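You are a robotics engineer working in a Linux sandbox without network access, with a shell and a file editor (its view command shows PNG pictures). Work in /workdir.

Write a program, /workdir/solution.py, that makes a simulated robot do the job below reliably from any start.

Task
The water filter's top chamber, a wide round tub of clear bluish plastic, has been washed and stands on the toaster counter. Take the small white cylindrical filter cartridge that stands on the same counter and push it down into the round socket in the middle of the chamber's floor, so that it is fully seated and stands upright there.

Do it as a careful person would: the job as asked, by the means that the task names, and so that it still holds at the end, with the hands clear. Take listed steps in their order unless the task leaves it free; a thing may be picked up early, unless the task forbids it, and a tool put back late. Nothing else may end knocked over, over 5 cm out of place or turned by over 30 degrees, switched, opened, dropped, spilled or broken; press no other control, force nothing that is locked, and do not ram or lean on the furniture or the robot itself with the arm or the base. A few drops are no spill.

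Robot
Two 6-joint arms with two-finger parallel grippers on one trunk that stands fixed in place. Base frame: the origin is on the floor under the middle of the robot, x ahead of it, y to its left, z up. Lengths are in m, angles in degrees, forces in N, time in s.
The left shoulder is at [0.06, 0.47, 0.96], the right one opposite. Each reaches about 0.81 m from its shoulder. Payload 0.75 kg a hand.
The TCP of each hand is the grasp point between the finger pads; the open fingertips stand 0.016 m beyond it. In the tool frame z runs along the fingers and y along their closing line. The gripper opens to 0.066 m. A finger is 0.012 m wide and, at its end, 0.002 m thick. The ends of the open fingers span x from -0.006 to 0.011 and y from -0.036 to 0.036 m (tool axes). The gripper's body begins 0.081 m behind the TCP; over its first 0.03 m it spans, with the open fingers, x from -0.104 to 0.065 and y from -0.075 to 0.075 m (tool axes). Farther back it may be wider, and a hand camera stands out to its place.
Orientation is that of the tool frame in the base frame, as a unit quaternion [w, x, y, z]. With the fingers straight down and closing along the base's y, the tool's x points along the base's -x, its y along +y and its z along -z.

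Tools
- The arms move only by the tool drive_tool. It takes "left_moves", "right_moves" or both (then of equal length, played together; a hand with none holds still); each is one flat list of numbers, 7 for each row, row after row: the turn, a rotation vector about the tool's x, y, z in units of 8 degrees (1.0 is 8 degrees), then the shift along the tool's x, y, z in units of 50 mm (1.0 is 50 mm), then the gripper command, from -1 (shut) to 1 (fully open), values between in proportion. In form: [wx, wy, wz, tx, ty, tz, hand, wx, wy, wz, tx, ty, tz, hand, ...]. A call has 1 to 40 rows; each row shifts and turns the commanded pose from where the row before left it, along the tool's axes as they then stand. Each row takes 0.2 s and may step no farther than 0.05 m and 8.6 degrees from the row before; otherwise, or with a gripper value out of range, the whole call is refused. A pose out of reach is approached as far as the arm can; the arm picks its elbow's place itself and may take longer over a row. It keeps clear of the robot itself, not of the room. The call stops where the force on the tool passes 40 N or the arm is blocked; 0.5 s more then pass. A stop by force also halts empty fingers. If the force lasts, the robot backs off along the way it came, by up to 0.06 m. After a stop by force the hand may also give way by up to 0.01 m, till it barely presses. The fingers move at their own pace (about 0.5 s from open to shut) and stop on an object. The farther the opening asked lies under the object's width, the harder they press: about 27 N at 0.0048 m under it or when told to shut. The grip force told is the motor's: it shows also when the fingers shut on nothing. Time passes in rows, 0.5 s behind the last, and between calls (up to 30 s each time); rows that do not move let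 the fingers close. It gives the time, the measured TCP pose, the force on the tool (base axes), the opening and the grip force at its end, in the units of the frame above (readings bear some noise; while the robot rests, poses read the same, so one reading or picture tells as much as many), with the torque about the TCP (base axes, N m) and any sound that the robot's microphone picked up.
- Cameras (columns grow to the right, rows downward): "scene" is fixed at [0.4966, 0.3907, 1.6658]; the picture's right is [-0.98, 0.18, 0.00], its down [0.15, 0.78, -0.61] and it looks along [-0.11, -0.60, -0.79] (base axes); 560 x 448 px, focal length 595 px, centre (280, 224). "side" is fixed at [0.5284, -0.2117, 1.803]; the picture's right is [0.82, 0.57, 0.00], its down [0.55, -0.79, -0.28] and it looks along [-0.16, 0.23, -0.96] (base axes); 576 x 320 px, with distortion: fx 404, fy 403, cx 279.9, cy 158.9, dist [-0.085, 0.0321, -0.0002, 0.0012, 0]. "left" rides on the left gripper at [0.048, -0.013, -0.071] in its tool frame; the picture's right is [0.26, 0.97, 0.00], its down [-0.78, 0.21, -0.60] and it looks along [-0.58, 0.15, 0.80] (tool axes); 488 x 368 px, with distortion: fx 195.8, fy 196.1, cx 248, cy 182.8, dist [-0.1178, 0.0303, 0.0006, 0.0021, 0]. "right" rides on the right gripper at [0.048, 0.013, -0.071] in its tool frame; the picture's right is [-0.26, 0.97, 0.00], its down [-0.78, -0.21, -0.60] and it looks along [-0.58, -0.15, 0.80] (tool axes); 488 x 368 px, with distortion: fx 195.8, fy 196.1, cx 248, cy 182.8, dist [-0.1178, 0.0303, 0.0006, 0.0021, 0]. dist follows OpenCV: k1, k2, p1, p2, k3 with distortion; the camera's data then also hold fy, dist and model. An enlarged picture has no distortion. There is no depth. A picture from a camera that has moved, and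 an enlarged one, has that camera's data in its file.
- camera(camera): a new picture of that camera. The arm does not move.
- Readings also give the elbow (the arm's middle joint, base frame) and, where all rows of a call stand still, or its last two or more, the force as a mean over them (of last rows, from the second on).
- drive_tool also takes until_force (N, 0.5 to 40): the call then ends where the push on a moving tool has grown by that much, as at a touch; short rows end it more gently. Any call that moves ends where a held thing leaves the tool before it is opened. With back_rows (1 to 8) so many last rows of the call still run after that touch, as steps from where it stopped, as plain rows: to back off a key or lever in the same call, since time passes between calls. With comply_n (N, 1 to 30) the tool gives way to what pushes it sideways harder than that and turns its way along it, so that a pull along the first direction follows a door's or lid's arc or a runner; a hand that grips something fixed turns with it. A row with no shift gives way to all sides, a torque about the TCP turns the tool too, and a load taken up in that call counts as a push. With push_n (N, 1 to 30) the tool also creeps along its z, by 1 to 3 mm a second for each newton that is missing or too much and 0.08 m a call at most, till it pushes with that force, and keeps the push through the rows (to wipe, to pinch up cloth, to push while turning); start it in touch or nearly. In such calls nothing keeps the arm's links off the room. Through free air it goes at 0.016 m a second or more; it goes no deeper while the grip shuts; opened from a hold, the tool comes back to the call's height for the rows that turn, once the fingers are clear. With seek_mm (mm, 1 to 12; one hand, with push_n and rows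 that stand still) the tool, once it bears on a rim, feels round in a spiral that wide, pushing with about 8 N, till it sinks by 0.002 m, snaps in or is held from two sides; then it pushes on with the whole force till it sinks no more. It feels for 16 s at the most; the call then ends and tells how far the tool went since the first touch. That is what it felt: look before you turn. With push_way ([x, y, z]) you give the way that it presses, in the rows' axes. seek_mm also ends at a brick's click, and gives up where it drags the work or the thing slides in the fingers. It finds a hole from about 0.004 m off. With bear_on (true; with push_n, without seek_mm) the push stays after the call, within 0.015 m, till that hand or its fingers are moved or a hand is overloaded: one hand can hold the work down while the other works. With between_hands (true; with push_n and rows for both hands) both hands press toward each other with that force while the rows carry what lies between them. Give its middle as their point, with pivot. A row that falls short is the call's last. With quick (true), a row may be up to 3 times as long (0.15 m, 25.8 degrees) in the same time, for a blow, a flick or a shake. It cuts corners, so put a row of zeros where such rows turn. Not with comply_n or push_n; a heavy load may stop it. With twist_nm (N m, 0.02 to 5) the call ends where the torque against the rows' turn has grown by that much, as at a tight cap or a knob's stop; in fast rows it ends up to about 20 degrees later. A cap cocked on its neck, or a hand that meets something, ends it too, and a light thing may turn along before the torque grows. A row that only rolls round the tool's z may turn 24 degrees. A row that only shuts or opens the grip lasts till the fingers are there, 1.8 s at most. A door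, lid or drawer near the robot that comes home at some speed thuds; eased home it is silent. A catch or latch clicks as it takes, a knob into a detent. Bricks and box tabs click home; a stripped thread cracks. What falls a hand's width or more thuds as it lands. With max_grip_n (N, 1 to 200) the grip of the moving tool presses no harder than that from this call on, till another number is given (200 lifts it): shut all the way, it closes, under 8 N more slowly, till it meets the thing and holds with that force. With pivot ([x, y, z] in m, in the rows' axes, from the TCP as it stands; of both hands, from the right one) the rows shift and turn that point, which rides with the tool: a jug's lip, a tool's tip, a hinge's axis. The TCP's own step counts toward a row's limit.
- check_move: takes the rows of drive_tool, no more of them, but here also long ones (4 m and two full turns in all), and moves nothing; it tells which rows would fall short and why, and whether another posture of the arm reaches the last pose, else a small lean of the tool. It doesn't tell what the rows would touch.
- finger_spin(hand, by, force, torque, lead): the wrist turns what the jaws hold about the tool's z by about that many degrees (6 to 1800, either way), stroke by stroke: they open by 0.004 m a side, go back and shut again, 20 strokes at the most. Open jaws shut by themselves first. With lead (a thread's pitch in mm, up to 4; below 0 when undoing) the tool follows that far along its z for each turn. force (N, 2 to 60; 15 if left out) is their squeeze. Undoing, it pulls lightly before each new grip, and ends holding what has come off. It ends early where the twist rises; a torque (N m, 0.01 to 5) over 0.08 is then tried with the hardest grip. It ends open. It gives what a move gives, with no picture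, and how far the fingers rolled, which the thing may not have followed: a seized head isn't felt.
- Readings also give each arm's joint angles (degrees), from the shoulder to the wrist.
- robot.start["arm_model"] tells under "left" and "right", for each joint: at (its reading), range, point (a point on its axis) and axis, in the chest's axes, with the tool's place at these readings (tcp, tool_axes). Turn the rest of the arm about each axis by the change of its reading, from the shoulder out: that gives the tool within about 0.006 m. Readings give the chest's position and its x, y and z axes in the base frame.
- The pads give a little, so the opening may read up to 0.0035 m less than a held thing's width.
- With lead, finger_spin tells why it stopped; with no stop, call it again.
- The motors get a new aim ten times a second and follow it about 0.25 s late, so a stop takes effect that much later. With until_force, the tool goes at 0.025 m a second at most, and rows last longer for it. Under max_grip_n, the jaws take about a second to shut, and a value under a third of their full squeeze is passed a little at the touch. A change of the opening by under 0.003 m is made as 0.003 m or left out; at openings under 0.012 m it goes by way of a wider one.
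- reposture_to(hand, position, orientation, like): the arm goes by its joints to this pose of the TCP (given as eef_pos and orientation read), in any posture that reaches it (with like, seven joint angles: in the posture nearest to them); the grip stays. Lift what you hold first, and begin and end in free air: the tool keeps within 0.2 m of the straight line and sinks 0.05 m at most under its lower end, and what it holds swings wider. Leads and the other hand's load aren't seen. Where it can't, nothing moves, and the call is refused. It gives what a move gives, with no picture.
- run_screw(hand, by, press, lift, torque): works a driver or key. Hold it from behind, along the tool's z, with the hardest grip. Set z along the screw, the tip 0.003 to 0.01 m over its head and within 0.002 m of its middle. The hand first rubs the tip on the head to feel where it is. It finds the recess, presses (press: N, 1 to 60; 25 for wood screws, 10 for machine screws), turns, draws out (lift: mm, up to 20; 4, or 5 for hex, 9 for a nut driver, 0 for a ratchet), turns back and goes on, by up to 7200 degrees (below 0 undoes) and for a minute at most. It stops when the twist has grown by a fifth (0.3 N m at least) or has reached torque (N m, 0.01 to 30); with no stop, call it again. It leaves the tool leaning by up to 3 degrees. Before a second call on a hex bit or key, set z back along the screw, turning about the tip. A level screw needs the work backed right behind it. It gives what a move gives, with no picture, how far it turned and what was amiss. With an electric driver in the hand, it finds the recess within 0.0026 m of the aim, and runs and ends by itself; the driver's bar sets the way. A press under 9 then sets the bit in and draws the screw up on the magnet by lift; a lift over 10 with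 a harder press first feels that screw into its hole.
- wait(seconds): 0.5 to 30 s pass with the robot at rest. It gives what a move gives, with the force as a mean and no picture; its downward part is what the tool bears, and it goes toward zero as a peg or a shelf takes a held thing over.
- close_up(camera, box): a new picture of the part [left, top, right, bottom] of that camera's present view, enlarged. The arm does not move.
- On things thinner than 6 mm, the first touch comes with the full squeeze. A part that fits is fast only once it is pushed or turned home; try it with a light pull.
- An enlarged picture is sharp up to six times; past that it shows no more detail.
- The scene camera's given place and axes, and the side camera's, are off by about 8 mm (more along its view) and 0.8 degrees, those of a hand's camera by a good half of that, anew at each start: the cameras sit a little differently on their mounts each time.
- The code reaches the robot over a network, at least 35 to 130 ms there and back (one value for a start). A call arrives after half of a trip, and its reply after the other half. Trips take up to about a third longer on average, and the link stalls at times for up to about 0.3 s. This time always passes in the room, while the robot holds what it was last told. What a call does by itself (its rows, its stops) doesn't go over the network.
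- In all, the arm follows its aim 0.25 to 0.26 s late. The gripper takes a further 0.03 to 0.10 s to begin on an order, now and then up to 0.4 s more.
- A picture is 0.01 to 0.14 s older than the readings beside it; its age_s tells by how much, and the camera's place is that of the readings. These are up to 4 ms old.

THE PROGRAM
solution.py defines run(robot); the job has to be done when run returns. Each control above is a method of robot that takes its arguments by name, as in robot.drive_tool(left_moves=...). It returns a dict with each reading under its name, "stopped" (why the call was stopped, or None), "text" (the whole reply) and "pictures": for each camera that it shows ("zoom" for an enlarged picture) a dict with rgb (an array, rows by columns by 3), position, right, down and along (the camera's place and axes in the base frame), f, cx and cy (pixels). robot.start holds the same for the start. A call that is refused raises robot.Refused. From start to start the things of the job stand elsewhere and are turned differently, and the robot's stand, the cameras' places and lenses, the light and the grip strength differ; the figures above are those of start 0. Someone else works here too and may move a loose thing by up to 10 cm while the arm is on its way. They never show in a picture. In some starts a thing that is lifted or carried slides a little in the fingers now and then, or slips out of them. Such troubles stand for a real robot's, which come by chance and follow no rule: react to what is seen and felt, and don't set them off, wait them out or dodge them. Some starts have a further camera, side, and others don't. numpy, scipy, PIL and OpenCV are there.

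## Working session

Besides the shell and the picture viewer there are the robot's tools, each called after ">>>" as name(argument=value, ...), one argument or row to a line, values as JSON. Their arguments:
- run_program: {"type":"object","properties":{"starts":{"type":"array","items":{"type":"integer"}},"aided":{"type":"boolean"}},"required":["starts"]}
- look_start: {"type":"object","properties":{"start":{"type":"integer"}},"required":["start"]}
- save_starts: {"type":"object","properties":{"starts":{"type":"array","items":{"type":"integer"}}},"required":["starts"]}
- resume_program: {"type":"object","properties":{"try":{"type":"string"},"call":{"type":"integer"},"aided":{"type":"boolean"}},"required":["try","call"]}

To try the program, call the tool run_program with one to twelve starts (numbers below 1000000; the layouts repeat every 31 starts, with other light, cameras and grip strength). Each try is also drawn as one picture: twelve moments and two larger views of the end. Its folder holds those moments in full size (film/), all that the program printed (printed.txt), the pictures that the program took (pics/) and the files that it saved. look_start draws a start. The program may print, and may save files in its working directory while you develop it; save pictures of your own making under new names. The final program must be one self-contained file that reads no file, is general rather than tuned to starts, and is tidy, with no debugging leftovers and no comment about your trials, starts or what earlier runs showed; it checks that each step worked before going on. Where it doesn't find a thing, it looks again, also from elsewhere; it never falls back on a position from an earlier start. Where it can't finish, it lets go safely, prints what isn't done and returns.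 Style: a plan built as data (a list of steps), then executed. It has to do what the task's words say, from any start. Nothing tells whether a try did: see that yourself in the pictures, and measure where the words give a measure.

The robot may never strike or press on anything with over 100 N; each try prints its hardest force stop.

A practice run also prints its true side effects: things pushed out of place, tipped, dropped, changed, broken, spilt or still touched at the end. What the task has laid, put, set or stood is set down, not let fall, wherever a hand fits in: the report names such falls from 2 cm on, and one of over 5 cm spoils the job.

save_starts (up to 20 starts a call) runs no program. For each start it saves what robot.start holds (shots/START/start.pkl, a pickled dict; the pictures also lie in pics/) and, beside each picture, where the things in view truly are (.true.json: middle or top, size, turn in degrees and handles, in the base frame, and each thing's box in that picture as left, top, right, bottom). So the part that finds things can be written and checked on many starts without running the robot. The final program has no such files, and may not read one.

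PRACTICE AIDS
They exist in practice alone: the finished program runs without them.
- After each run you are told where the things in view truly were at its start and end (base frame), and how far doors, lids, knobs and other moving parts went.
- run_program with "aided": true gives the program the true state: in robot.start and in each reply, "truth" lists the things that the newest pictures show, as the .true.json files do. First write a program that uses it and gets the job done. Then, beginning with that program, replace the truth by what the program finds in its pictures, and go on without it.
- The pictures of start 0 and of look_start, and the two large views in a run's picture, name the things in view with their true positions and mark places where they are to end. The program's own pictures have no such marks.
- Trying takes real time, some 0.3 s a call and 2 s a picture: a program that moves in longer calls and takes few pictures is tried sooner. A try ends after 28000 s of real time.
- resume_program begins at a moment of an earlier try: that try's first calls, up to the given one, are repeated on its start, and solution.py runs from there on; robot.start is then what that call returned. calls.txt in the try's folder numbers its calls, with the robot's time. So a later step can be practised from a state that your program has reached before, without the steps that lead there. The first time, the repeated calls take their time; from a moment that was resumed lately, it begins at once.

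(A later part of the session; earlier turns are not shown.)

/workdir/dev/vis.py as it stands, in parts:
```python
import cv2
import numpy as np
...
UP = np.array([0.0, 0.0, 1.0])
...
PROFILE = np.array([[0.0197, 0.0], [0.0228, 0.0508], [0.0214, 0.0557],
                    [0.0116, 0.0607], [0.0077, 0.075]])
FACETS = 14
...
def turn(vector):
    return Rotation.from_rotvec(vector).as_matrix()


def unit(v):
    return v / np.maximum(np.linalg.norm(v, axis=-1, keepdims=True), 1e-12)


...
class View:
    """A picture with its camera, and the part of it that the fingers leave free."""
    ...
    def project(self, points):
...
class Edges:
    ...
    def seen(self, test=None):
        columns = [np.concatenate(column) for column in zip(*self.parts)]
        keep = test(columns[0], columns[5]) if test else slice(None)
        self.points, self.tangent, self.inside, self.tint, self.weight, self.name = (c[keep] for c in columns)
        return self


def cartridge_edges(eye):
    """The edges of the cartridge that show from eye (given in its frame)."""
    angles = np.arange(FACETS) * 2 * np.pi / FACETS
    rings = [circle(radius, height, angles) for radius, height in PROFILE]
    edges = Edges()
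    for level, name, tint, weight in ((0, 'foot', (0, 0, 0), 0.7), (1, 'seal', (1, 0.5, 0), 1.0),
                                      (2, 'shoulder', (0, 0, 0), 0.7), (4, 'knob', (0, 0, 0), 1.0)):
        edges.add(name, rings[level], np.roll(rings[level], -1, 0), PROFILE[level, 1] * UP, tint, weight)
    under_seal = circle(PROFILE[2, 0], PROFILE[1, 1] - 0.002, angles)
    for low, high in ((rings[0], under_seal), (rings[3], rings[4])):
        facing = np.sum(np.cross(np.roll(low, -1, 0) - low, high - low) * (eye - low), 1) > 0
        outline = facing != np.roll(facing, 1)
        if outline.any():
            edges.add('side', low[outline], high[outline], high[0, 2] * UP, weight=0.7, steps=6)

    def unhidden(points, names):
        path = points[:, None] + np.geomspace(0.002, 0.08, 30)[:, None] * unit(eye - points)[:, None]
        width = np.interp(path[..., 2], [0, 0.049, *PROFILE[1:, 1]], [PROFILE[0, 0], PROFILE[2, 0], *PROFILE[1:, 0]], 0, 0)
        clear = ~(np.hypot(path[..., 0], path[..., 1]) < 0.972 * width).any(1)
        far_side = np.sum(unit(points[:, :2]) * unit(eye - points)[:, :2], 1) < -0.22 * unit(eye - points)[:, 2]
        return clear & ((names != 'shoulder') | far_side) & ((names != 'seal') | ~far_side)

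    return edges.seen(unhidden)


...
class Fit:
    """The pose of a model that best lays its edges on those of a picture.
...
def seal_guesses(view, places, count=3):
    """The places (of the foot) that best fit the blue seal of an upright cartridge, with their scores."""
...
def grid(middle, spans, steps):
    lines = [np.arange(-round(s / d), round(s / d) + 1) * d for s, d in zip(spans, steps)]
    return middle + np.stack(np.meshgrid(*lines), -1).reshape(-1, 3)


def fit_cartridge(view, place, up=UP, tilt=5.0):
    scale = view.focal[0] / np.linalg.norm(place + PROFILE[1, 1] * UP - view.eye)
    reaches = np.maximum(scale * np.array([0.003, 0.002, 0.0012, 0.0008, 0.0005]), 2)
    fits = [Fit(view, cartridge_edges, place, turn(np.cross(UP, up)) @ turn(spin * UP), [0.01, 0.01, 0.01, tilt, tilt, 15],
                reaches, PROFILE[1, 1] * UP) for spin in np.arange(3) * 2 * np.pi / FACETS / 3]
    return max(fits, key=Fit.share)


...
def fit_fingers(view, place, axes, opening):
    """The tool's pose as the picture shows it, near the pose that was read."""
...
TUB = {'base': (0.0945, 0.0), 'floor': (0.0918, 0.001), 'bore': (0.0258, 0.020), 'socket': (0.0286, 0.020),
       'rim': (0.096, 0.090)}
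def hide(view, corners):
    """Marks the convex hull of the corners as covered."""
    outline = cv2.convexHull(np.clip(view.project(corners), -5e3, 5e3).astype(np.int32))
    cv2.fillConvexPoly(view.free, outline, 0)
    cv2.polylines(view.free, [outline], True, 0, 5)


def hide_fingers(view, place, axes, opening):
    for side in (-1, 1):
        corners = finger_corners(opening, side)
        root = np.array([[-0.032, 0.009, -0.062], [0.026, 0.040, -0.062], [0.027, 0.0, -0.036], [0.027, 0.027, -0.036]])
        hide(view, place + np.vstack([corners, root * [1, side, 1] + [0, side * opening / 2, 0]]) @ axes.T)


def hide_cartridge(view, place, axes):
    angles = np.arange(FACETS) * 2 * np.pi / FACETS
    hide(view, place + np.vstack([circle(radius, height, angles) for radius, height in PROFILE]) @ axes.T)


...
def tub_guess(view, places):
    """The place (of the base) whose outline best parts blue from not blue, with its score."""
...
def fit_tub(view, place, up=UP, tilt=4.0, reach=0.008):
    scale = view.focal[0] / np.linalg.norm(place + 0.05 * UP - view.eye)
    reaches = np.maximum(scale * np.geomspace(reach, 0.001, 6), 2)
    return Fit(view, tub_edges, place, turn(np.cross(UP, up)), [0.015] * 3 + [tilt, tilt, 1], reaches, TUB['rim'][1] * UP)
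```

```bash
cd /workdir; python - <<'E'
s=open('dev/vis.py').read()
s=s.replace('''        root = np.array([[-0.032, 0.009, -0.062], [0.026, 0.040, -0.062], [0.027, 0.0, -0.036], [0.027, 0.027, -0.036]])
        hide(view, place + np.vstack([corners, root * [1, side, 1] + [0, side * opening / 2, 0]]) @ axes.T)
''','''        root = np.array([[-0.031, 0.008, -0.062], [0.020, 0.037, -0.062], [0.024, 0.007, -0.040], [0.024, 0.029, -0.040]])
        root = root * [1, side, 1] + [0, side * opening / 2, 0]
        hide(view, place + np.vstack([corners, root[:2]]) @ axes.T)
        hide(view, place + root @ axes.T)
''')
s=s.replace('''(2, 'shoulder', (0, 0, 0), 0.7), (4, 'knob', (0, 0, 0), 1.0)):''','''(2, 'shoulder', (0, 0, 0), 0.7), (3, 'neck', (0, 0, 0), 0.5),
                                      (4, 'knob', (0, 0, 0), 1.0)):''')
s=s.replace('''def fit_cartridge(view, place, up=UP, tilt=5.0):
    scale = view.focal[0] / np.linalg.norm(place + PROFILE[1, 1] * UP - view.eye)
    reaches = np.maximum(scale * np.array([0.003, 0.002, 0.0012, 0.0008, 0.0005]), 2)
    fits = [Fit(view, cartridge_edges, place, turn(np.cross(UP, up)) @ turn(spin * UP), [0.01, 0.01, 0.01, tilt, tilt, 15],
                reaches, PROFILE[1, 1] * UP) for spin in np.arange(3) * 2 * np.pi / FACETS / 3]
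    return max(fits, key=Fit.share)
''','''def tipping(start, end):
    """The least turn that takes the direction start to end."""
    return turn(unit(np.cross(start, end)) * np.arccos(np.clip(start @ end, -1, 1)))


def fit_cartridge(view, guesses, tilt=5.0):
    """The best fit from these guesses (foot, axis)."""
    def refine(place, axes):
        scale = view.focal[0] / np.linalg.norm(place + PROFILE[1, 1] * axes[:, 2] - view.eye)
        reaches = np.maximum(scale * np.array([0.003, 0.002, 0.0012, 0.0008, 0.0005]), 2)
        return Fit(view, cartridge_edges, place, axes, [0.01, 0.01, 0.01, tilt, tilt, 15], reaches, PROFILE[1, 1] * UP)

    best = max((refine(place, tipping(UP, up)) for place, up in guesses), key=Fit.share)
    spins = np.arange(3) * 2 * np.pi / FACETS / 3
    return max([best] + [refine(best.place, best.axes @ turn(spin * UP)) for spin in spins], key=Fit.share)
''')
open('dev/vis.py','w').write(s)
E
cat > dev/act.py <<'E'


SHOULDER = np.array([0.06, 0.47, 0.96])
WRIST = 0.2                             # from the TCP back to the wrist
STRETCH = 0.586                         # farthest from its shoulder that the wrist works well
WORKTOP = 0.91                          # usual height of a counter, where searches begin
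PAD = np.array([0.003, 0.0, 0.005])     # middle of the pads in the tool frame
OPEN, SHUT = 1.0, -1.0
SWING = 13.0                            # least angle of the hand off the arm's plane, for the wrist's stops
FLOOR = 0.008                           # height of the socket's floor over the chamber's base
FINGERS_DOWN = np.diag([1.0, -1.0, -1.0])


class Setback(Exception):
    """A step did not work; the job is made safe, looked over and planned anew."""


def hand_axes(bearing, lean, roll=0.0):
    """Fingers down, then leaning towards the bearing, with the camera on top."""
    return Rotation.from_euler('ZXY', [bearing, roll, -lean], degrees=True).as_matrix() @ FINGERS_DOWN


def ahead(axes):
    """The level direction in which the hand leans."""
    return unit(np.cross(axes[:, 1], -UP))


def hand_outline(opening):
    """Points along the hand's lower edges, in the tool frame."""
    half = opening / 2
    lines = [((-0.003, half + 0.002, 0.016), (-0.027, half + 0.026, -0.048)),
             ((-0.020, half + 0.026, -0.048), (-0.020, half + 0.026, -0.081)),
             ((-0.021, 0.0, -0.081), (-0.021, 0.075, -0.081)),
             ((-0.021, 0.075, -0.081), (-0.021, 0.075, -0.105)),
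             ((-0.029, 0.0, -0.092), (-0.029, 0.035, -0.092)),
             ((-0.029, 0.025, -0.102), (-0.104, 0.025, -0.102)),
             ((-0.029, 0.0, -0.102), (-0.104, 0.0, -0.102))]
    points = np.vstack([np.linspace(a, b, 20) for a, b in lines])
    return np.vstack([points, points * [1, -1, 1]])


def clearance(place, axes, tub, opening=0.066):
    """The gap between the hand and the chamber's wall."""
    points = place + hand_outline(opening) @ axes.T - tub
    radius, height = TUB['rim']
    beside = np.maximum(np.abs(np.hypot(*points[:, :2].T) - radius + 0.002) - 0.002, 0)
    return np.hypot(beside, np.maximum(points[:, 2] - height, 0)).min()


class Arm:
    """One arm with its camera. Its poses are the readings, levelled by what the camera has seen."""

    def __init__(self, job, side):
        self.job, self.side = job, side
        self.sign = 1 if side == 'left' else -1
        self.shoulder = SHOULDER * [1, self.sign, 1]
        self.aim = self.reading()[1]
        self.skew = np.eye(3)
        self.mount, self.mount_quality = np.zeros(3), 0.0
        self.grip = OPEN
        self.held = None

    def reading(self):
        w, x, y, z = self.job.reply[self.side + '_orientation']
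        return np.array(self.job.reply[self.side + '_eef_pos']), Rotation.from_quat([x, y, z, w]).as_matrix()

    @property
    def place(self):
        return self.reading()[0]

    @property
    def axes(self):
        return self.skew @ self.reading()[1]

    @property
    def opening(self):
        return self.job.reply[self.side + '_gripper_width']

    def bearing(self, place):
        return np.degrees(np.arctan2(*(place - self.shoulder)[1::-1]))

    def stance(self, place, lean, swing=SWING):
        """The hand's axes for working at a place, swung towards the arm's own side."""
        return hand_axes(self.bearing(place) + self.sign * swing, lean)

    def stretch(self, place, axes):
        return np.linalg.norm(place - WRIST * axes[:, 2] - self.shoulder)

    def drawn_in(self, place, axes, limit=STRETCH - 0.012):
        """The place, moved level towards the shoulder as far as the reach demands."""
        wrist = place - WRIST * axes[:, 2] - self.shoulder
        excess = np.hypot(*wrist[:2]) - np.sqrt(limit ** 2 - wrist[2] ** 2)
        return place - max(excess, 0) * unit(wrist * [1, 1, 0])

    def angles(self, place, axes):
        """Swing (0 to 360, between the wrist's stops), lean and roll of the hand."""
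        bearing, roll, pitch = Rotation.from_matrix(axes @ FINGERS_DOWN).as_euler('ZXY', degrees=True)
        return np.array([self.sign * (bearing - self.bearing(place)) % 360, -pitch, roll])

    def drive(self, rows, **options):
        for first in range(0, len(rows), 40):
            moves = [float(x) for row in rows[first:first + 40] for x in row]
            self.job.reply = self.job.robot.drive_tool(**{self.side + '_moves': moves}, **options)
            if self.job.reply['stopped']:
                self.aim = self.reading()[1]
                return self.job.reply['stopped']

    def move(self, place, axes=None, step=0.03):
        """Commands the way from where the tool is to the pose; the soft joints may stop short of it."""
        axes = self.axes if axes is None else axes
        start, lead = self.place, self.aim @ self.axes.T
        first, last = self.angles(start, self.axes), self.angles(place, axes)
        last[0] = np.clip(last[0], 2, 358)
        sweep = np.abs(last - first).sum() + abs(self.bearing(place) - self.bearing(start))
        count = int(np.ceil(max(np.linalg.norm(place - start) / step, sweep / min(7, 300 * step), 1)))
        rows = []
        for share in np.arange(1, count + 1) / count:
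            swing, lean, roll = first + share * (last - first)
            aim = lead @ hand_axes(self.bearing(start + share * (place - start)) + self.sign * swing, lean, roll)
            rows.append([*Rotation.from_matrix(self.aim.T @ aim).as_rotvec(degrees=True) / 8,
                         *self.aim.T @ (place - start) / count / 0.05, self.grip])
            self.aim = aim
        stopped = self.drive(rows)
        if stopped:
            raise Setback(f'the {self.side} arm was stopped: {stopped}')

    def settle(self, place, axes=None, step=0.02, within=0.003):
        for _ in range(4):
            self.move(place, axes, step)
            if np.linalg.norm(self.place - place) < within:
                break

    def set_grip(self, grip):
        self.grip = grip
        self.drive([[0] * 6 + [grip]] * 2)

    def view(self, around=None, span=0.0):
        """A picture from the hand, enlarged if a place is given, with the fingers masked."""
        place, axes = self.reading()
        if around is None:
            view = View(self.job.robot.camera(camera=self.side)['pictures'][self.side])
        else:
            wide = View(self.job.robot.start['pictures'][self.side])
            eye, gaze = self.job.camera_mounts[self.side]
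            wide.eye, wide.axes = place + self.axes @ (eye - self.mount), self.axes @ gaze
            view = self.job.close_up(self.side, wide, around, span)
        view.eye = place + self.skew @ (view.eye - place - axes @ self.mount)
        view.axes = self.skew @ view.axes
        hide_fingers(view, place, self.axes, self.opening)
        return view

    def find_fingers(self):
        """Measures where the camera truly sits, from the open fingertips in its picture."""
        view = self.view(self.place + 0.008 * self.axes[:, 2], 0.062)
        view.free[:] = 1
        fit = fit_fingers(view, self.place, self.axes, self.opening)
        if fit.share() > max(self.mount_quality, 0.6):
            self.mount, self.mount_quality = self.mount + self.axes.T @ (fit.place - self.place), fit.share()

    def level(self, fit):
        """Takes the fitted thing as standing upright, corrects the readings by it and gives its place."""
        correction = tipping(fit.up, UP)
        self.skew = correction @ self.skew
        return self.place + correction @ (fit.place - self.place)


class Job:
    def __init__(self, robot):
        self.robot, self.reply = robot, robot.start
        self.arms = [Arm(self, 'right'), Arm(self, 'left')]
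        self.camera_mounts = {}
        for arm in self.arms:
            view = View(robot.start['pictures'][arm.side])
            self.camera_mounts[arm.side] = (view.eye - arm.place) @ arm.axes, arm.axes.T @ view.axes
        self.tub = self.cartridge = None

    def close_up(self, camera, view, around, span):
        """An enlarged picture that reaches span (m) to either side of a place."""
        size = np.array(view.rgb.shape[1::-1])
        half = size / size[0] * np.clip(view.focal[0] * span / np.linalg.norm(around - view.eye), size[0] / 12, size[0] / 2)
        middle = np.clip(view.project(around), half, size - half)
        box = [int(x) for x in np.r_[middle - half, middle + half]]
        return View(self.robot.close_up(camera=camera, box=box)['pictures']['zoom'])

    # Looking

    def search_tub(self, view, places):
        score, place = tub_guess(view, places)
        fit = fit_tub(view, tub_guess(view, grid(place, [0.012, 0.012, 0.024], [0.003, 0.003, 0.004]))[1])
        return fit if score > 0.3 and fit.share('rim') > 0.7 and fit.share('rim', 'floor', 'base') > 0.55 else None

    def match_cartridge(self, view, place, span, depth):
        """The upright cartridge within span of a place, and within depth of its height."""
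        step = 0.0015
        levels = np.arange(-depth, depth + 1e-6, 0.008)
        guesses = [seal_guesses(view, grid(place + level * UP, [span, span, 0], [step] * 3), 1)[0] for level in levels]
        fit = fit_cartridge(view, [(place, UP)] + [(guess, UP) for _, guess in guesses])
        return fit if fit.share() > 0.6 and fit.share('seal') > 0.6 and fit.up[2] > np.cos(np.radians(12)) else None

    def search_cartridge(self, view, places, enlarge):
        pixels = view.project(places + 0.05 * UP)
        places = places[(pixels > 0).all(1) & (pixels < view.rgb.shape[1::-1]).all(1)]
        for _, guess in seal_guesses(view, places, 5) if len(places) else []:
            fit = self.match_cartridge(enlarge(guess + 0.04 * UP, 0.08), guess, 0.03, 0.024)
            if fit:
                return fit

    def look_from_room(self):
        worktop = np.array([0.62, 0.0, WORKTOP])
        for camera in ('scene', 'side'):
            if camera in self.robot.start['pictures'] and (self.tub is None or self.cartridge is None):
                view = View(self.robot.camera(camera=camera)['pictures'][camera])
                if self.tub is None and (fit := self.search_tub(view, grid(worktop, [0.3, 0.55, 0], [0.008] * 3))):
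                    self.tub = np.r_[fit.place[:2], WORKTOP]
                if self.cartridge is None and (fit := self.search_cartridge(
                        view, grid(worktop, [0.3, 0.55, 0], [0.002] * 3), partial(self.close_up, camera, view))):
                    self.cartridge = np.r_[fit.place[:2], WORKTOP]

    def see_tub(self, arm, middle, span):
        view = arm.view()
        if arm.held:
            foot, axis = self.held_pose(arm)
            hide_cartridge(view, foot, tipping(UP, axis))
        fit = self.search_tub(view, grid(middle, [span, span, 0.012], [0.005, 0.005, 0.012]))
        if fit:
            self.tub = arm.level(fit)
        return fit

    def see_cartridge(self, arm, middle, span):
        """Looks closely at a place, then all round it; gives how far from it the cartridge stands."""
        fit = self.match_cartridge(arm.view(middle + 0.045 * UP, 0.07), middle, 0.02, 0.016)
        if not fit and span:
            fit = self.search_cartridge(arm.view(), grid(middle, [span, span, 0], [0.002] * 3), arm.view)
        if not fit:
            return None
        self.cartridge = arm.level(fit)
        return np.linalg.norm(self.cartridge - middle)

    def held_pose(self, arm):
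        foot, axis = arm.held
        return arm.place + arm.axes @ foot, arm.axes @ axis

    def see_held(self, arm):
        """Checks that the cartridge is still in the fingers and measures how it sits there."""
        if arm.opening < 0.034:
            arm.held = self.cartridge = None
            raise Setback('the cartridge is not in the fingers')
        foot, axis = self.held_pose(arm)
        view = arm.view(foot + PROFILE[2, 1] * axis, 0.045)
        fit = fit_cartridge(view, [(foot, axis)], 3.0)
        if fit.share() < 0.7:
            pad = arm.place + arm.axes @ PAD
            swings = [turn(np.radians(angle) * arm.axes[:, 1]) for angle in range(-18, 19, 6)]
            fit = fit_cartridge(view, [(pad + swing @ (foot - pad) - slide * UP, swing @ axis)
                                       for swing in swings for slide in (-0.006, 0, 0.006, 0.012)])
        if fit.share() < 0.5:
            raise Setback('the cartridge is not seen in the fingers')
        arm.held = (fit.place - arm.place) @ arm.axes, fit.up @ arm.axes

    # Steps

    def look_over(self, arm, place):
        axes = arm.stance(place, 58)
        arm.move(arm.drawn_in(place - 0.17 * ahead(axes) + 0.23 * UP, axes, 0.55), axes)

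    def park(self, arm):
        home = np.array([0.29, arm.sign * 0.45, 1.16])
        swing, lean, _ = arm.angles(arm.place, arm.axes)
        if abs(arm.place[1]) < 0.4 or arm.place[0] > 0.42:
            arm.move(home, arm.axes if abs(lean) < 10 else arm.stance(home, lean, max(swing, 25)), 0.04)

    def bring_up(self, arm):
        for other in self.arms:
            if other is not arm:
                self.park(other)
        if arm.angles(arm.place, arm.axes)[0] > 90:
            ready = np.array([0.30, arm.sign * 0.33, 1.17])
            arm.move(ready, arm.stance(ready, 0, 25), 0.04)
            arm.move(ready + 0.06 * UP, arm.stance(ready, 30, 25))

    def survey(self):
        self.look_from_room()
        if self.tub is None or self.cartridge is None:
            for arm in self.arms:
                self.park(arm)
            self.look_from_room()
        for arm in self.arms:
            for sideways in (0.1, 0.35, -0.05):
                if self.tub is None or self.cartridge is None:
                    spot = np.array([0.6, arm.sign * sideways, WORKTOP])
                    self.bring_up(arm)
                    self.look_over(arm, spot)
                    if self.tub is None:
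                        self.see_tub(arm, spot, 0.25)
                    if self.cartridge is None:
                        self.see_cartridge(arm, spot, 0.3)
        if self.tub is None or self.cartridge is None:
            raise Setback('the %s was not found' % ('chamber' if self.tub is None else 'cartridge'))
        arm = min(self.arms, key=lambda arm: np.linalg.norm(self.cartridge - arm.shoulder))
        self.bring_up(arm)
        self.look_over(arm, self.tub)
        arm.find_fingers()
        if not self.see_tub(arm, self.tub, 0.12):
            self.tub = None
            raise Setback('the chamber is not where it was seen')

    def grasp_stance(self, arm, foot, lean, height):
        """The best stance for the cartridge at a place on the counter, as (merit, axes), or None."""
        options = []
        for swing in np.arange(SWING, 60, 4):
            axes = arm.stance(foot, lean, swing)
            place = foot + height * UP - axes @ PAD
            gap = clearance(place, axes, self.tub)
            if arm.stretch(place + 0.02 * UP, axes) < STRETCH and gap > 0.005:
                options.append((min(gap, 0.02) - 0.0003 * abs(arm.bearing(foot) + arm.sign * swing), axes))
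        return max(options, key=lambda option: option[0], default=None)

    def pick(self, arm, lean, height):
        stations = [(0.09, 0.17), (0.05, 0.12), (0.02, 0.095), (0.005, height + 0.022)]
        station = 0
        for _ in range(16):
            stance = self.grasp_stance(arm, self.cartridge, lean, height)
            if stance is None:
                raise Setback('the cartridge cannot be taken as planned')
            if station == 0:
                axes = stance[1]
            back, up = stations[station]
            arm.move(arm.drawn_in(self.cartridge - back * ahead(axes) + up * UP - axes @ PAD, axes, STRETCH), axes,
                     0.03 if station == 0 else 0.012)
            if arm.mount_quality < 0.9:
                arm.find_fingers()
            off = self.see_cartridge(arm, self.cartridge, 0.16)
            if off is None and station == 0:
                self.cartridge = None
                raise Setback('the cartridge is not where it was seen')
            if off is None or off > 0.015:
                if station > 1:
                    arm.settle(arm.place + 0.05 * UP, within=0.015)
                station = 0
            elif (station := station + 1) == len(stations):
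                break
        else:
            raise Setback('the cartridge does not keep still')
        for _ in range(6):
            arm.move(self.cartridge + height * UP - axes @ PAD, axes, 0.008)
            off = self.see_cartridge(arm, self.cartridge, 0)
            if off is None or off > 0.01:
                raise Setback('the cartridge moved between the fingers')
            miss = self.cartridge + height * UP - arm.place - arm.axes @ PAD
            if np.abs(miss).max() < 0.0015:
                break
        arm.held = (self.cartridge - arm.place) @ arm.axes, UP @ arm.axes
        arm.set_grip(SHUT)
        self.see_held(arm)

    def lift(self, arm, height):
        for rise in (0.025, height):
            foot, _ = self.held_pose(arm)
            goal = arm.place + (self.cartridge[2] + rise - foot[2]) * UP
            arm.settle(arm.drawn_in(goal, arm.axes, STRETCH), arm.axes, 0.012, 0.008)
            self.see_held(arm)

    def bring_foot(self, arm, place, step, swing=SWING):
        """Moves the held cartridge, upright, so that its foot comes to the place."""
        foot, axis = arm.held
        upright = tipping(arm.axes @ axis, UP) @ arm.axes
        axes = turn(np.radians(arm.sign * (swing - arm.angles(place, upright)[0])) * UP) @ upright
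        arm.move(arm.drawn_in(place - axes @ foot, axes, STRETCH + 0.01), axes, step)
        self.see_held(arm)

    def carry_over(self, arm):
        for _ in range(5):
            tub = self.tub
            way = ahead(arm.stance(tub, 45))
            self.bring_foot(arm, tub - 0.15 * way + 0.13 * UP, 0.015)
            if not self.see_tub(arm, tub, 0.12):
                raise Setback('the chamber is not seen')
            if np.linalg.norm(self.tub - tub) < 0.008:
                return
        raise Setback('the chamber does not keep still')

    def track_tub(self, arm):
        view = arm.view()
        foot, axis = self.held_pose(arm)
        hide_cartridge(view, foot, tipping(UP, axis))
        fit = fit_tub(view, self.tub, tilt=1.5)
        if fit.share('rim') < 0.7 or fit.share('floor') < 0.4:
            raise Setback('the chamber is not where it was seen')
        self.tub = arm.level(fit)
        return self.held_pose(arm)[0] - self.tub

    def insert(self, arm):
        way = ahead(arm.stance(self.tub, 45))
        for back, up in ((0.09, 0.118), (0.05, 0.112), (0.025, 0.07), (0.005, 0.04)):
            self.bring_foot(arm, self.tub - back * way + up * UP, 0.008)
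            self.track_tub(arm)
        for _ in range(8):
            self.bring_foot(arm, self.tub + (TUB['socket'][1] + 0.007) * UP, 0.004)
            foot = self.track_tub(arm)
            if np.hypot(*foot[:2]) < 0.0012:
                break
        for _ in range(3):
            self.bring_foot(arm, self.tub + (FLOOR - 0.002) * UP, 0.004)
            foot = self.track_tub(arm)
            if foot[2] < FLOOR + 0.002:
                return
        raise Setback('the cartridge did not go into the socket')

    def press(self, arm):
        down = arm.aim.T @ -UP
        rows = 20
        arm.drive([[0, 0, 0, *down * 0.003 / 0.05, SHUT]] * rows)
        self.see_held(arm)
        self.track_tub(arm)
        arm.drive([[0, 0, 0, *-down * 0.003 / 0.05, SHUT]] * (rows + 2))
        self.see_held(arm)
        self.track_tub(arm)

    def release(self, arm):
        self.cartridge = self.held_pose(arm)[0]
        arm.set_grip(OPEN)
        arm.held = None
        axes = arm.axes
        arm.settle(arm.drawn_in(arm.place + 0.055 * UP, axes, STRETCH + 0.008), axes, 0.008, 0.01)
        arm.settle(arm.drawn_in(arm.place + 0.05 * UP - 0.04 * ahead(axes), axes), axes, 0.012, 0.01)

    def verify(self, arm):
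        self.see_tub(arm, self.tub, 0.03)
        self.see_cartridge(arm, self.cartridge, 0)
E
cat > dev/dbg.py <<'E'


# ---- development wrapper
import pickle, traceback
np.set_printoptions(precision=1, suppress=True, linewidth=220)
DATA = []
LOG = open('log.txt', 'w')
def log(*a): print(*a, file=LOG, flush=True)
STATE = {'truth': {}, 'job': None, 'tag': ''}
class Spy:
    def __init__(s, robot): s.r = robot; s.start = robot.start; s.Refused = robot.Refused
    def __getattr__(s, name):
        def call(**kw):
            r = getattr(s.r, name)(**kw)
            t = r.get('truth') or []
            if isinstance(t, dict): t = t.get('things', [])
            for x in t: STATE['truth'][x['name']] = x
            if name in ('camera', 'close_up'):
                j = STATE['job']; arm = [a for a in j.arms if a.side == kw['camera']]
                DATA.append(dict(tag=STATE['tag'], cam=kw['camera'], box=kw.get('box'), pic=list(r['pictures'].values())[0], truth=t, time=j.reply['time'],
                    arm=arm and dict(read=arm[0].reading(), skew=arm[0].skew, mount=arm[0].mount, w=arm[0].opening, held=arm[0].held), tub=j.tub, cart=j.cartridge))
            return r
        return call
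def wrap(cls, name, after):
    f = getattr(cls, name)
    def g(self, *a, **k):
        old = STATE['tag']; STATE['tag'] = (old + '/' + name) if cls is Job else old
        try: out = f(self, *a, **k)
        finally: STATE['tag'] = old
        after(self, out, *a, **k); return out
    setattr(cls, name, g)
def tr(name):
    x = STATE['truth'].get(name)
    return np.array(x['centre']) * 1e3 if x else np.zeros(3), x['tilt'] if x else -1
def trs():
    c, t = tr('new filter cartridge'); k, _ = tr('filter top chamber')
    return 'TRUE c %s tilt %s c-k %s' % (c, t, c - k + [0, 0, 45 - 37])
def d_drive(a, out, rows, **k):
    r = a.job.reply
    log('  drive %s n%d t%.1f' % (a.side[0], len(rows), r['time']), a.place * 1e3, a.angles(a.place, a.axes), 'D%.0f' % (1e3 * a.stretch(*a.reading())), 'F', r[a.side + '_contact_force'], 'w%.1f' % (a.opening * 1e3), 'q', np.round(r[a.side + '_joint angles'])[4:], out or '', [l for l in r['text'].split('\n') if 'sound' in l or 'hear' in l] or '', k or '')
wrap(Arm, 'drive', d_drive)
wrap(Arm, 'find_fingers', lambda a, o: log('  fingers', a.mount * 1e3, '%.2f' % a.mount_quality))
LAST = {}
def spyfit(name):
    f = globals()[name]
    def g(*a, **k):
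        out = f(*a, **k); LAST[name] = out
        if DATA: DATA[-1].setdefault('fits', []).append((name, out.place, out.axes, out.share(), a[0].eye, a[0].axes))
        return out
    globals()[name] = g
spyfit('fit_tub'); spyfit('fit_cartridge')
def shares(n): f = LAST[n]; return ' '.join('%s%.2f' % (k[:2], f.share(k)) for k in dict.fromkeys(f.names)) + ' all%.2f' % f.share()
sk = lambda a: Rotation.from_matrix(a.skew).as_rotvec(degrees=True)[:2]
wrap(Job, 'see_tub', lambda j, o, a, *x: log('see_tub', o and j.tub * 1e3, sk(a), shares('fit_tub'), 'TRUE', tr('filter top chamber')[0]))
wrap(Job, 'see_cartridge', lambda j, o, a, *x: log('see_cart', o is not None and j.cartridge * 1e3, sk(a), shares('fit_cartridge'), trs()))
def d_held(j, o, a):
    foot, axis = a.held; d = PAD - foot; h = d @ axis
    log('held h%.1f' % (h * 1e3), (d - h * axis) * 1e3, 'lean %.1f roll %.1f' % (np.degrees(np.arctan2(axis[0], -axis[2])), np.degrees(axis[1])), shares('fit_cartridge'), trs())
wrap(Job, 'see_held', d_held)
wrap(Job, 'track_tub', lambda j, o, a: log('track foot', o * 1e3, 'tub', j.tub * 1e3, sk(a), 'gap %.1f' % (1e3 * clearance(a.place, a.axes, j.tub, a.opening)), shares('fit_tub'), trs()))
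wrap(Job, 'look_from_room', lambda j, o: log('room', j.tub is not None and j.tub * 1e3, j.cartridge is not None and j.cartridge * 1e3))
for n in STEPS if 'STEPS' in globals() else ('survey', 'pick', 'lift', 'carry_over', 'insert', 'press', 'release', 'verify'):
    wrap(Job, n, lambda j, o, *a, n=n: log('== done', n, 't', j.reply['time']))
_init = Job.__init__
def init(self, robot): STATE['job'] = self; _init(self, robot)
Job.__init__ = init
_run = run
def run(robot):
    try: _run(Spy(robot))
    except Exception: log(traceback.format_exc()); print(traceback.format_exc()[-400:])
    finally: pickle.dump(DATA, open('data.pkl', 'wb'))
E
cat > dev/exp1.py <<'E'


def run(robot):
    job = Job(robot)
    job.survey()
    arm = job.arms[0]
    for lean in range(44, 58):
        axes = arm.stance(job.tub, lean)
        if arm.stretch(job.tub + 0.075 * UP, axes) < STRETCH: break
    print('lean', lean)
    job.pick(arm, lean, 0.044)
    job.lift(arm, 0.125)
    job.carry_over(arm)
    try: job.insert(arm)
    except Setback as e: print(e)
    else: job.press(arm)
    job.release(arm)
    job.verify(arm)
    job.park(arm)
E
sed -i 's/^import cv2/from functools import partial\n\nimport cv2/' dev/vis.py
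cat dev/vis.py dev/act.py dev/exp1.py dev/dbg.py > solution.py; python -c "import solution"; rm -f log.txt
```

```text
(no output)
```

>>> run_program(
  starts=[7],
  aided=true,
)

```text
start 7: the program ran to its end; ended at 73 s after 72 calls; force stops 0; side effects: none; picture: runs/013_start7/film.png
truly, at the start (base frame, m): new filter cartridge middle [0.569, -0.171, 0.947], turned 4.0 degrees; filter cartridge socket top [0.56, 0.01, 0.918], turned 180.0 degrees; filter top chamber middle [0.56, 0.01, 0.955], turned 180.0 degrees; microwave drink button middle [0.58, 0.325, 1.045], slid to -0.0 (shut 0.0, open 0.002)
truly, at the end (base frame, m): new filter cartridge middle [0.507, -0.022, 0.955], turned 49.0 degrees; filter cartridge socket top [0.559, 0.007, 0.918], turned 179.0 degrees; filter top chamber middle [0.559, 0.007, 0.955], turned 179.0 degrees; microwave drink button middle [0.58, 0.325, 1.045], slid to -0.0 (shut 0.0, open 0.002); toaster cancel button middle [0.701, 0.166, 0.995], slid to -0.0 (shut 0.0, open 0.002); cutlery drawer middle [0.629, -0.048, 0.75], slid to 0.0 (shut 0.0, open 0.417); toaster shade dial middle [0.697, 0.202, 0.96], turned to 100.0 degrees (shut 0.0, open 200.0); microwave door middle [0.592, 0.594, 0.995], turned to 0.0 degrees (shut 0.0, open 92.0); microwave door release button middle [0.58, 0.351, 0.895], slid to -0.0 (shut 0.0, open 0.002); toaster lever middle [0.787, 0.202, 1.027], slid to -0.0 (shut 0.0, open 0.055); lid middle [0.86, 0.082, 0.956], turned -175.0 degrees; small food tub middle [0.86, 0.082, 0.934], turned -175.0 degrees
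truly, parts that move: microwave drink button slides from 0 (shut) to 2 (open) mm: -0 at the start, -0 to -0 on the way, -0 at the end; microwave door turns from 0 (shut) to 92 (open) degrees: 0 at the start, 0 to 0 on the way, 0 at the end; microwave door release button slides from 0 (shut) to 2 (open) mm: -0 at the start, -0 to -0 on the way, -0 at the end; toaster cancel button slides from 0 (shut) to 2 (open) mm: -0 at the start, -0 to -0 on the way, -0 at the end; cutlery drawer slides from 0 (shut) to 417 (open) mm: 0 at the start, 0 to 0 on the way, 0 at the end; toaster shade dial turns from 0 (shut) to 200 (open) degrees: 100 at the start, 100 to 100 on the way, 100 at the end; microwave plus sixty seconds button slides from 0 (shut) to 2 (open) mm: -0 at the start, -0 to -0 on the way, -0 at the end; microwave start button slides from 0 (shut) to 2 (open) mm: -0 at the start, -0 to -0 on the way, -0 at the end
lean 45
the chamber is not where it was seen
    ~~~~~~~~~~~~~~~~~~~~~~~~~^^^^^^^^^^^^^^^^^^^^^^^^^^^^^^^^^^^^^^^^^^^^
  File "solution.py", line 781, in call
    r = getattr(s.r, name)(**kw)
           ~~~~~~~~~~~~^^
Refused: row 11 steps farther than a row can; nothing moved
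```

```bash
cd /workdir; cut -c1-200 runs/013_start7/log.txt | head -90
```

```text
room [562.4  10.6 910. ] [ 569.6 -183.   910. ]
  drive l n17 t6.5 [ 292.6  451.6 1157.6] [184.3   0.5   0.3] D462 F [11.2, -1.6, 8.9] w65.9 q [  0. 109.   4.]   
  drive r n32 t13.5 [ 304.7 -328.6 1166.2] [25.2 -0.3  0.1] D495 F [8.9, 6.4, 6.2] w65.9 q [   0.  110. -155.]   
  drive r n5 t15.2 [ 296.8 -330.3 1232.1] [24.6 29.4  0.1] D485 F [6.8, 4.9, 13.5] w65.9 q [ -17.   95. -148.]   
  drive r n10 t17.9 [ 413.6  -84.2 1138.8] [17.4 57.9 -1. ] D464 F [-7.6, -12.9, -6.7] w65.9 q [ -37.   38. -136.]   
  fingers [ 3.1  0.8 -0. ] 1.00
see_tub [552.6  22.4 917.4] [-0.7  1.2] ri1.00 ba0.89 fl0.93 so0.75 bo0.97 all0.92 TRUE [560.  10. 955.]
== done survey t 17.9
  drive r n7 t20.9 [ 472.1 -176.4 1085.3] [34.1 45.6  0.6] D471 F [-11.9, -11.9, -7.1] w65.9 q [ -39.   54. -119.]   
see_cart [ 558.2 -161.1  918.8] [-0.6  3.2] fo1.00 se0.87 sh0.42 ne0.46 kn0.93 si1.00 all0.79 TRUE c [ 569. -171.  947.] tilt 0 c-k [   9. -181.    0.]
  drive r n2 t22.6 [ 463.7 -162.  1088.5] [39.2 44.9  0.6] D479 F [-10.2, -14.1, -7.5] w65.9 q [ -43.   58. -113.]   
see_cart [ 557.6 -159.7  918.7] [-0.6  3.2] fo1.00 se0.91 sh0.53 ne0.36 kn0.88 si0.92 all0.77 TRUE c [ 569. -171.  947.] tilt 0 c-k [   9. -181.    0.]
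  drive r n6 t24.9 [ 500.  -157.5 1041.3] [36.8 44.5 -0.3] D481 F [-11.8, -10.0, -2.3] w65.9 q [ -44.   52. -111.]   
see_cart [ 560.1 -159.6  917.5] [-0.4  2.8] fo1.00 se0.91 sh0.32 ne0.39 kn0.88 si0.96 all0.75 TRUE c [ 569. -171.  947.] tilt 0 c-k [   9. -181.    0.]
  drive r n4 t26.9 [ 534.2 -158.6 1012.3] [34.5 45.   0.1] D489 F [-14.8, -12.6, -2.5] w65.9 q [ -45.   47. -112.]   
see_cart [ 561.6 -160.3  917.2] [-0.4  2.4] fo1.00 se0.91 sh0.68 ne0.96 kn0.98 si0.95 all0.93 TRUE c [ 569. -171.  947.] tilt 0 c-k [   9. -181.    0.]
  drive r n3 t28.7 [ 550.2 -159.3  984.9] [33.4 45.2 -0.3] D491 F [-13.4, -10.9, 0.1] w65.9 q [ -46.   44. -111.]   
see_cart [ 562.4 -160.8  916. ] [-0.4  2. ] fo0.67 se0.95 sh1.00 ne0.79 kn0.95 si0.93 all0.90 TRUE c [ 569. -171.  947.] tilt 0 c-k [   9. -181.    0.]
  drive r n4 t30.7 [ 559.7 -160.4  964.8] [33.1 45.3  0.2] D491 F [-6.8, -3.6, 2.0] w65.9 q [ -47.   42. -109.]   
see_cart [ 562.4 -160.8  915.1] [-0.1  1.7] fo0.00 se1.00 sh0.96 ne0.78 kn0.98 si0.83 all0.91 TRUE c [ 569. -171.  947.] tilt 0 c-k [   9. -181.    0.]
  drive r n1 t32.3 [ 558.3 -159.9  960.5] [32.8 45.3  0.6] D489 F [0.3, 0.6, 3.6] w65.9 q [ -47.   41. -109.]   
see_cart [ 562.3 -161.   915.1] [-0.2  1.9] fo0.10 se0.94 sh0.88 ne0.85 kn0.83 si0.71 all0.82 TRUE c [ 569. -171.  947.] tilt 0 c-k [   9. -181.    0.]
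  drive r n1 t33.7 [ 557.8 -160.6  960. ] [33.1 45.   0.2] D489 F [4.7, 2.6, 4.1] w65.9 q [ -47.   42. -109.]   
see_cart [ 561.9 -160.8  915. ] [-0.1  1.7] fo0.20 se0.78 sh0.96 ne0.85 kn0.88 si0.79 all0.83 TRUE c [ 569. -171.  947.] tilt 0 c-k [   9. -181.    0.]
  drive r n1 t35.1 [ 556.2 -161.6  958.9] [33.2 45.  -0.3] D489 F [0.2, -0.7, 1.7] w65.9 q [ -47.   42. -109.]   
see_cart [ 562.2 -161.1  915.1] [-0.2  1.8] fo0.60 se0.94 sh0.91 ne0.88 kn0.88 si0.81 all0.89 TRUE c [ 569. -171.  947.] tilt 0 c-k [   9. -181.    0.]
  drive r n1 t36.5 [ 554.8 -161.2  957.4] [32.8 44.4 -0.6] D489 F [-6.4, -5.6, -0.9] w65.9 q [ -47.   43. -110.]   
see_cart [ 562.1 -160.8  915.1] [-0.2  1.6] fo0.70 se0.94 sh0.95 ne0.76 kn0.86 si0.88 all0.87 TRUE c [ 569. -171.  947.] tilt 0 c-k [   9. -181.    0.]
  drive r n1 t37.9 [ 555.7 -161.4  958.4] [33.5 44.8 -0.1] D489 F [-6.1, -5.9, -1.1] w65.9 q [ -47.   43. -109.]   
see_cart [ 561.9 -161.1  914.9] [-0.1  1.5] fo0.70 se0.94 sh0.95 ne0.84 kn0.83 si0.88 all0.88 TRUE c [ 569. -171.  947.] tilt 0 c-k [   9. -181.    0.]
  drive r n2 t40.2 [ 556.  -161.4  959. ] [33.4 45.1  0. ] D489 F [-7.0, -6.4, 0.0] w41.6 q [ -47.   43. -108.]   
held h41.9 [-0.4 -0.  -0.4] lean 45.0 roll 0.6 fo0.60 se0.85 sh0.89 ne0.87 kn0.86 si0.91 all0.87 TRUE c [ 569. -172.  948.] tilt 0 c-k [   9. -182.    1.]
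== done pick t 40.2
  drive r n3 t41.7 [ 555.8 -160.5  967.3] [33.4 43.7 -0.7] D496 F [-5.2, -4.6, -9.6] w41.6 q [ -44.   45. -112.]   
  drive r n2 t42.7 [ 556.  -160.7  977.2] [33.5 44.4 -0.3] D497 F [-1.9, -1.4, -10.0] w41.6 q [ -44.   46. -113.]   
held h41.6 [-0.5 -0.4 -0.5] lean 44.9 roll 0.6 fo0.30 se0.92 sh0.84 ne0.91 kn0.93 si0.91 all0.87 TRUE c [ 569. -171.  966.] tilt 1 c-k [   9. -181.   19.]
  drive r n9 t45.5 [ 559.6 -158.1 1085.6] [33.5 44.8 -0.2] D544 F [-3.3, -2.8, -11.2] w41.8 q [ -35.   60. -128.]   
held h38.0 [-0.8 -0.1 -0.7] lean 39.1 roll -0.1 se0.92 sh1.00 ne0.83 kn0.89 si0.60 all0.91 TRUE c [ 572. -166. 1073.] tilt 10 c-k [  12. -176.  126.]
== done lift t 45.5
  drive r n12 t48.7 [ 421.6  -61.5 1095.6] [13.4 40.  -0.5] D507 F [9.1, 11.7, -0.6] w42.1 q [ -16.   52. -157.]   
held h49.4 [ 1.6 -1.   0.9] lean 29.8 roll 0.1 se0.90 sh0.89 ne0.94 kn0.90 si1.00 all0.93 TRUE c [ 431.  -65. 1074.] tilt 9 c-k [-129.  -75.  127.]
see_tub [555.8  18.3 915.4] [-1.1  1.9] ri1.00 ba0.30 fl0.92 so0.88 bo1.00 all0.94 TRUE [560.  10. 955.]
== done carry_over t 48.7
  drive r n8 t52.1 [ 470.2  -32.9 1099.2] [12.8 31.   0.2] D581 F [-19.7, -21.1, -14.5] w41.8 q [  -9.   73. -164.]   
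held h47.1 [ 1.7 -1.1  1. ] lean 29.2 roll 0.2 se0.90 sh0.83 ne0.97 kn0.93 si0.75 all0.91 TRUE c [ 476.  -37. 1081.] tilt 2 c-k [-84. -47. 134.]
track foot [-84.  -46.2 135.1] tub [558.6  15.4 914.2] [-1.   1.8] gap 79.6 ri1.00 fl0.84 so0.81 bo1.00 all0.91 TRUE c [ 476.  -36. 1081.] tilt 2 c-k [-84. -46. 134.]
  drive r n5 t54.1 [ 493.4  -33.6 1075.7] [12.9 29.1 -0. ] D590 F [-22.1, -23.7, -15.6] w41.8 q [  -8.   75. -165.]   
held h46.8 [ 2.  -1.   1.1] lean 29.2 roll 0.3 se0.80 sh0.79 ne1.00 kn1.00 si0.75 all0.93 TRUE c [ 499.  -38. 1057.] tilt 1 c-k [-61. -48. 110.]
track foot [-63.  -47.9 112. ] tub [559.2  14.8 914. ] [-1.1  1.6] gap 57.4 ri1.00 fl0.79 so0.96 bo1.00 all0.90 TRUE c [ 499.  -38. 1057.] tilt 1 c-k [-61. -48. 110.]
  drive r n6 t56.4 [ 511.   -23.4 1033.7] [13.  28.8 -0.6] D589 F [-20.8, -22.5, -9.9] w41.8 q [  -9.   72. -164.]   
held h46.9 [ 1.9 -0.9  1. ] lean 29.3 roll 0.1 se1.00 sh0.95 ne0.94 kn0.95 si0.75 all0.93 TRUE c [ 516.  -28. 1015.] tilt 1 c-k [-44. -38.  68.]
track foot [-44.3 -38.7  69.8] tub [558.1  15.8 914.1] [-0.7  1.7] gap 28.5 ri0.98 fl0.85 so1.00 bo1.00 all0.93 TRUE c [ 516.  -28. 1015.] tilt 1 c-k [-44. -38.  68.]
  drive r n5 t58.5 [ 523.5  -15.7 1003.2] [13.  29.  -0.1] D590 F [-21.2, -22.3, -8.7] w41.8 q [  -9.   69. -164.]   
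held h46.6 [ 2.  -1.   1.1] lean 29.2 roll 0.0 se0.90 sh0.78 ne1.00 kn0.98 si0.75 all0.93 TRUE c [529. -20. 985.] tilt 1 c-k [-31. -30.  38.]
track foot [-31.2 -31.3  39. ] tub [557.8  16.3 914.7] [-0.4  1.4] gap 11.2 ri0.72 fl0.81 so1.00 bo1.00 all0.84 TRUE c [529. -20. 985.] tilt 1 c-k [-31. -30.  38.]
  drive r n4 t60.3 [527.8 -12.  991.7] [13.1 29.4 -0.1] D592 F [-22.6, -23.1, -7.2] w41.8 q [  -9.   68. -163.]   
held h47.5 [ 1.4 -0.7  0.8] lean 29.2 roll -0.1 se0.90 sh0.94 ne0.97 kn0.95 si0.75 all0.94 TRUE c [534. -16. 973.] tilt 1 c-k [-26. -26.  26.]
track foot [-26.4 -27.7  27. ] tub [557.9  17.1 914.3] [-0.2  1.3] gap 5.0 ri0.77 fl0.82 so0.95 bo1.00 all0.86 TRUE c [534. -16. 973.] tilt 1 c-k [-26. -26.  26.]
  drive r n1 t61.6 [528.5 -12.1 991.2] [13.1 29.6  0.1] D592 F [-21.7, -21.9, -9.1] w41.8 q [  -9.   68. -163.]   
held h47.2 [ 2.  -1.3  1.1] lean 29.2 roll -0.1 se1.00 sh1.00 ne0.97 kn0.90 si0.75 all0.93 TRUE c [534. -17. 973.] tilt 1 c-k [-26. -27.  26.]
track foot [-26.2 -28.8  26.5] tub [558.   17.2 914.6] [-0.2  1.3] gap 4.3 ri0.70 fl0.80 so1.00 bo1.00 all0.83 TRUE c [534. -17. 973.] tilt 1 c-k [-26. -27.  26.]
  drive r n1 t62.8 [528.6 -12.2 992.2] [13.2 29.6  0.3] D592 F [2.2, 3.2, 3.1] w41.8 q [  -9.   68. -163.]   
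held h47.0 [ 1.8 -1.1  1. ] lean 29.3 roll -0.2 se0.90 sh1.00 ne0.97 kn0.95 si0.75 all0.95 TRUE c [534. -17. 974.] tilt 1 c-k [-26. -27.  27.]
track foot [-26.2 -28.4  27.8] tub [558.1  16.9 914.5] [-0.3  1.3] gap 5.2 ri0.71 fl0.81 so1.00 bo1.00 all0.84 TRUE c [534. -17. 974.] tilt 1 c-k [-26. -27.  27.]
  drive r n1 t64.1 [527.1 -12.6 991.3] [12.8 28.8  0.2] D593 F [-24.5, -26.4, -11.2] w41.8 q [  -8.   69. -164.]   
held h46.9 [ 2.  -0.8  1.1] lean 29.2 roll -0.0 se0.90 sh0.95 ne0.91 kn0.95 si0.75 all0.92 TRUE c [532. -18. 973.] tilt 2 c-k [-28. -28.  26.]
  drive r n2 t65.8 [528.2 -10.9 990. ] [12.6 29.3  0.2] D593 F [17.2, 19.7, 10.1] w65.6 q [  -8.   68. -164.]   
  drive r n8 t68.0 [ 513.2  -28.3 1025.9] [12.8 27.7 -0.1] D591 F [15.6, 17.9, 2.0] w65.9 q [  -8.   73. -164.]   
  drive r n3 t69.3 [ 510.3  -30.9 1040.9] [12.4 28.4 -0. ] D591 F [-3.1, -2.6, -10.2] w65.9 q [  -8.   74. -165.]   
  drive r n6 t71.1 [ 473.1  -56.9 1103.1] [13.1 30.3  0.5] D576 F [19.6, 21.1, 10.0] w65.9 q [  -9.   74. -164.]   
  drive r n2 t72.2 [ 468.6  -59.8 1090.9] [13.2 29.3  0. ] D569 F [19.7, 22.5, 11.1] w65.9 q [  -9.   72. -164.]   
== done release t 72.2
see_tub [557.6  12.8 914. ] [-0.9  1.9] ri1.00 fl0.90 so0.78 bo0.84 all0.89 TRUE [559.   7. 955.]
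see_cart False [-0.9  1.9] fo0.18 se0.08 sh0.35 ne0.45 kn0.45 si0.38 all0.34 TRUE c [507. -22. 955.] tilt 44 c-k [-52. -29.   8.]
== done verify t 72.2
Traceback (most recent call last):
  File "solution.py", line 836, in run
    try: _run(Spy(robot))
         ~~~~^^^^^^^^^^^^
  File "solution.py", line 767, in run
    job.park(arm)
    ~~~~~~~~^^^^^
  File "solution.py", line 589, in park
    arm.move(home, arm.axes if abs(lean) < 10 else arm.stance(home, lean, max(swing, 25)), 0.04)
    ~~~~~~~~^^^^^^^^^^^^^^^^^^^^^^^^^^^^^^^^^^^^^^^^^^^^^^^^^^^^^^^^^^^^^^^^^^^^^^^^^^^^^^^^^^^^
  File "solution.py", line 442, in move
    stopped = self.drive(rows)
  File "solution.py", line 795, in g
    try: out = f(self, *a, **k)
               ~^^^^^^^^^^^^^^^
```

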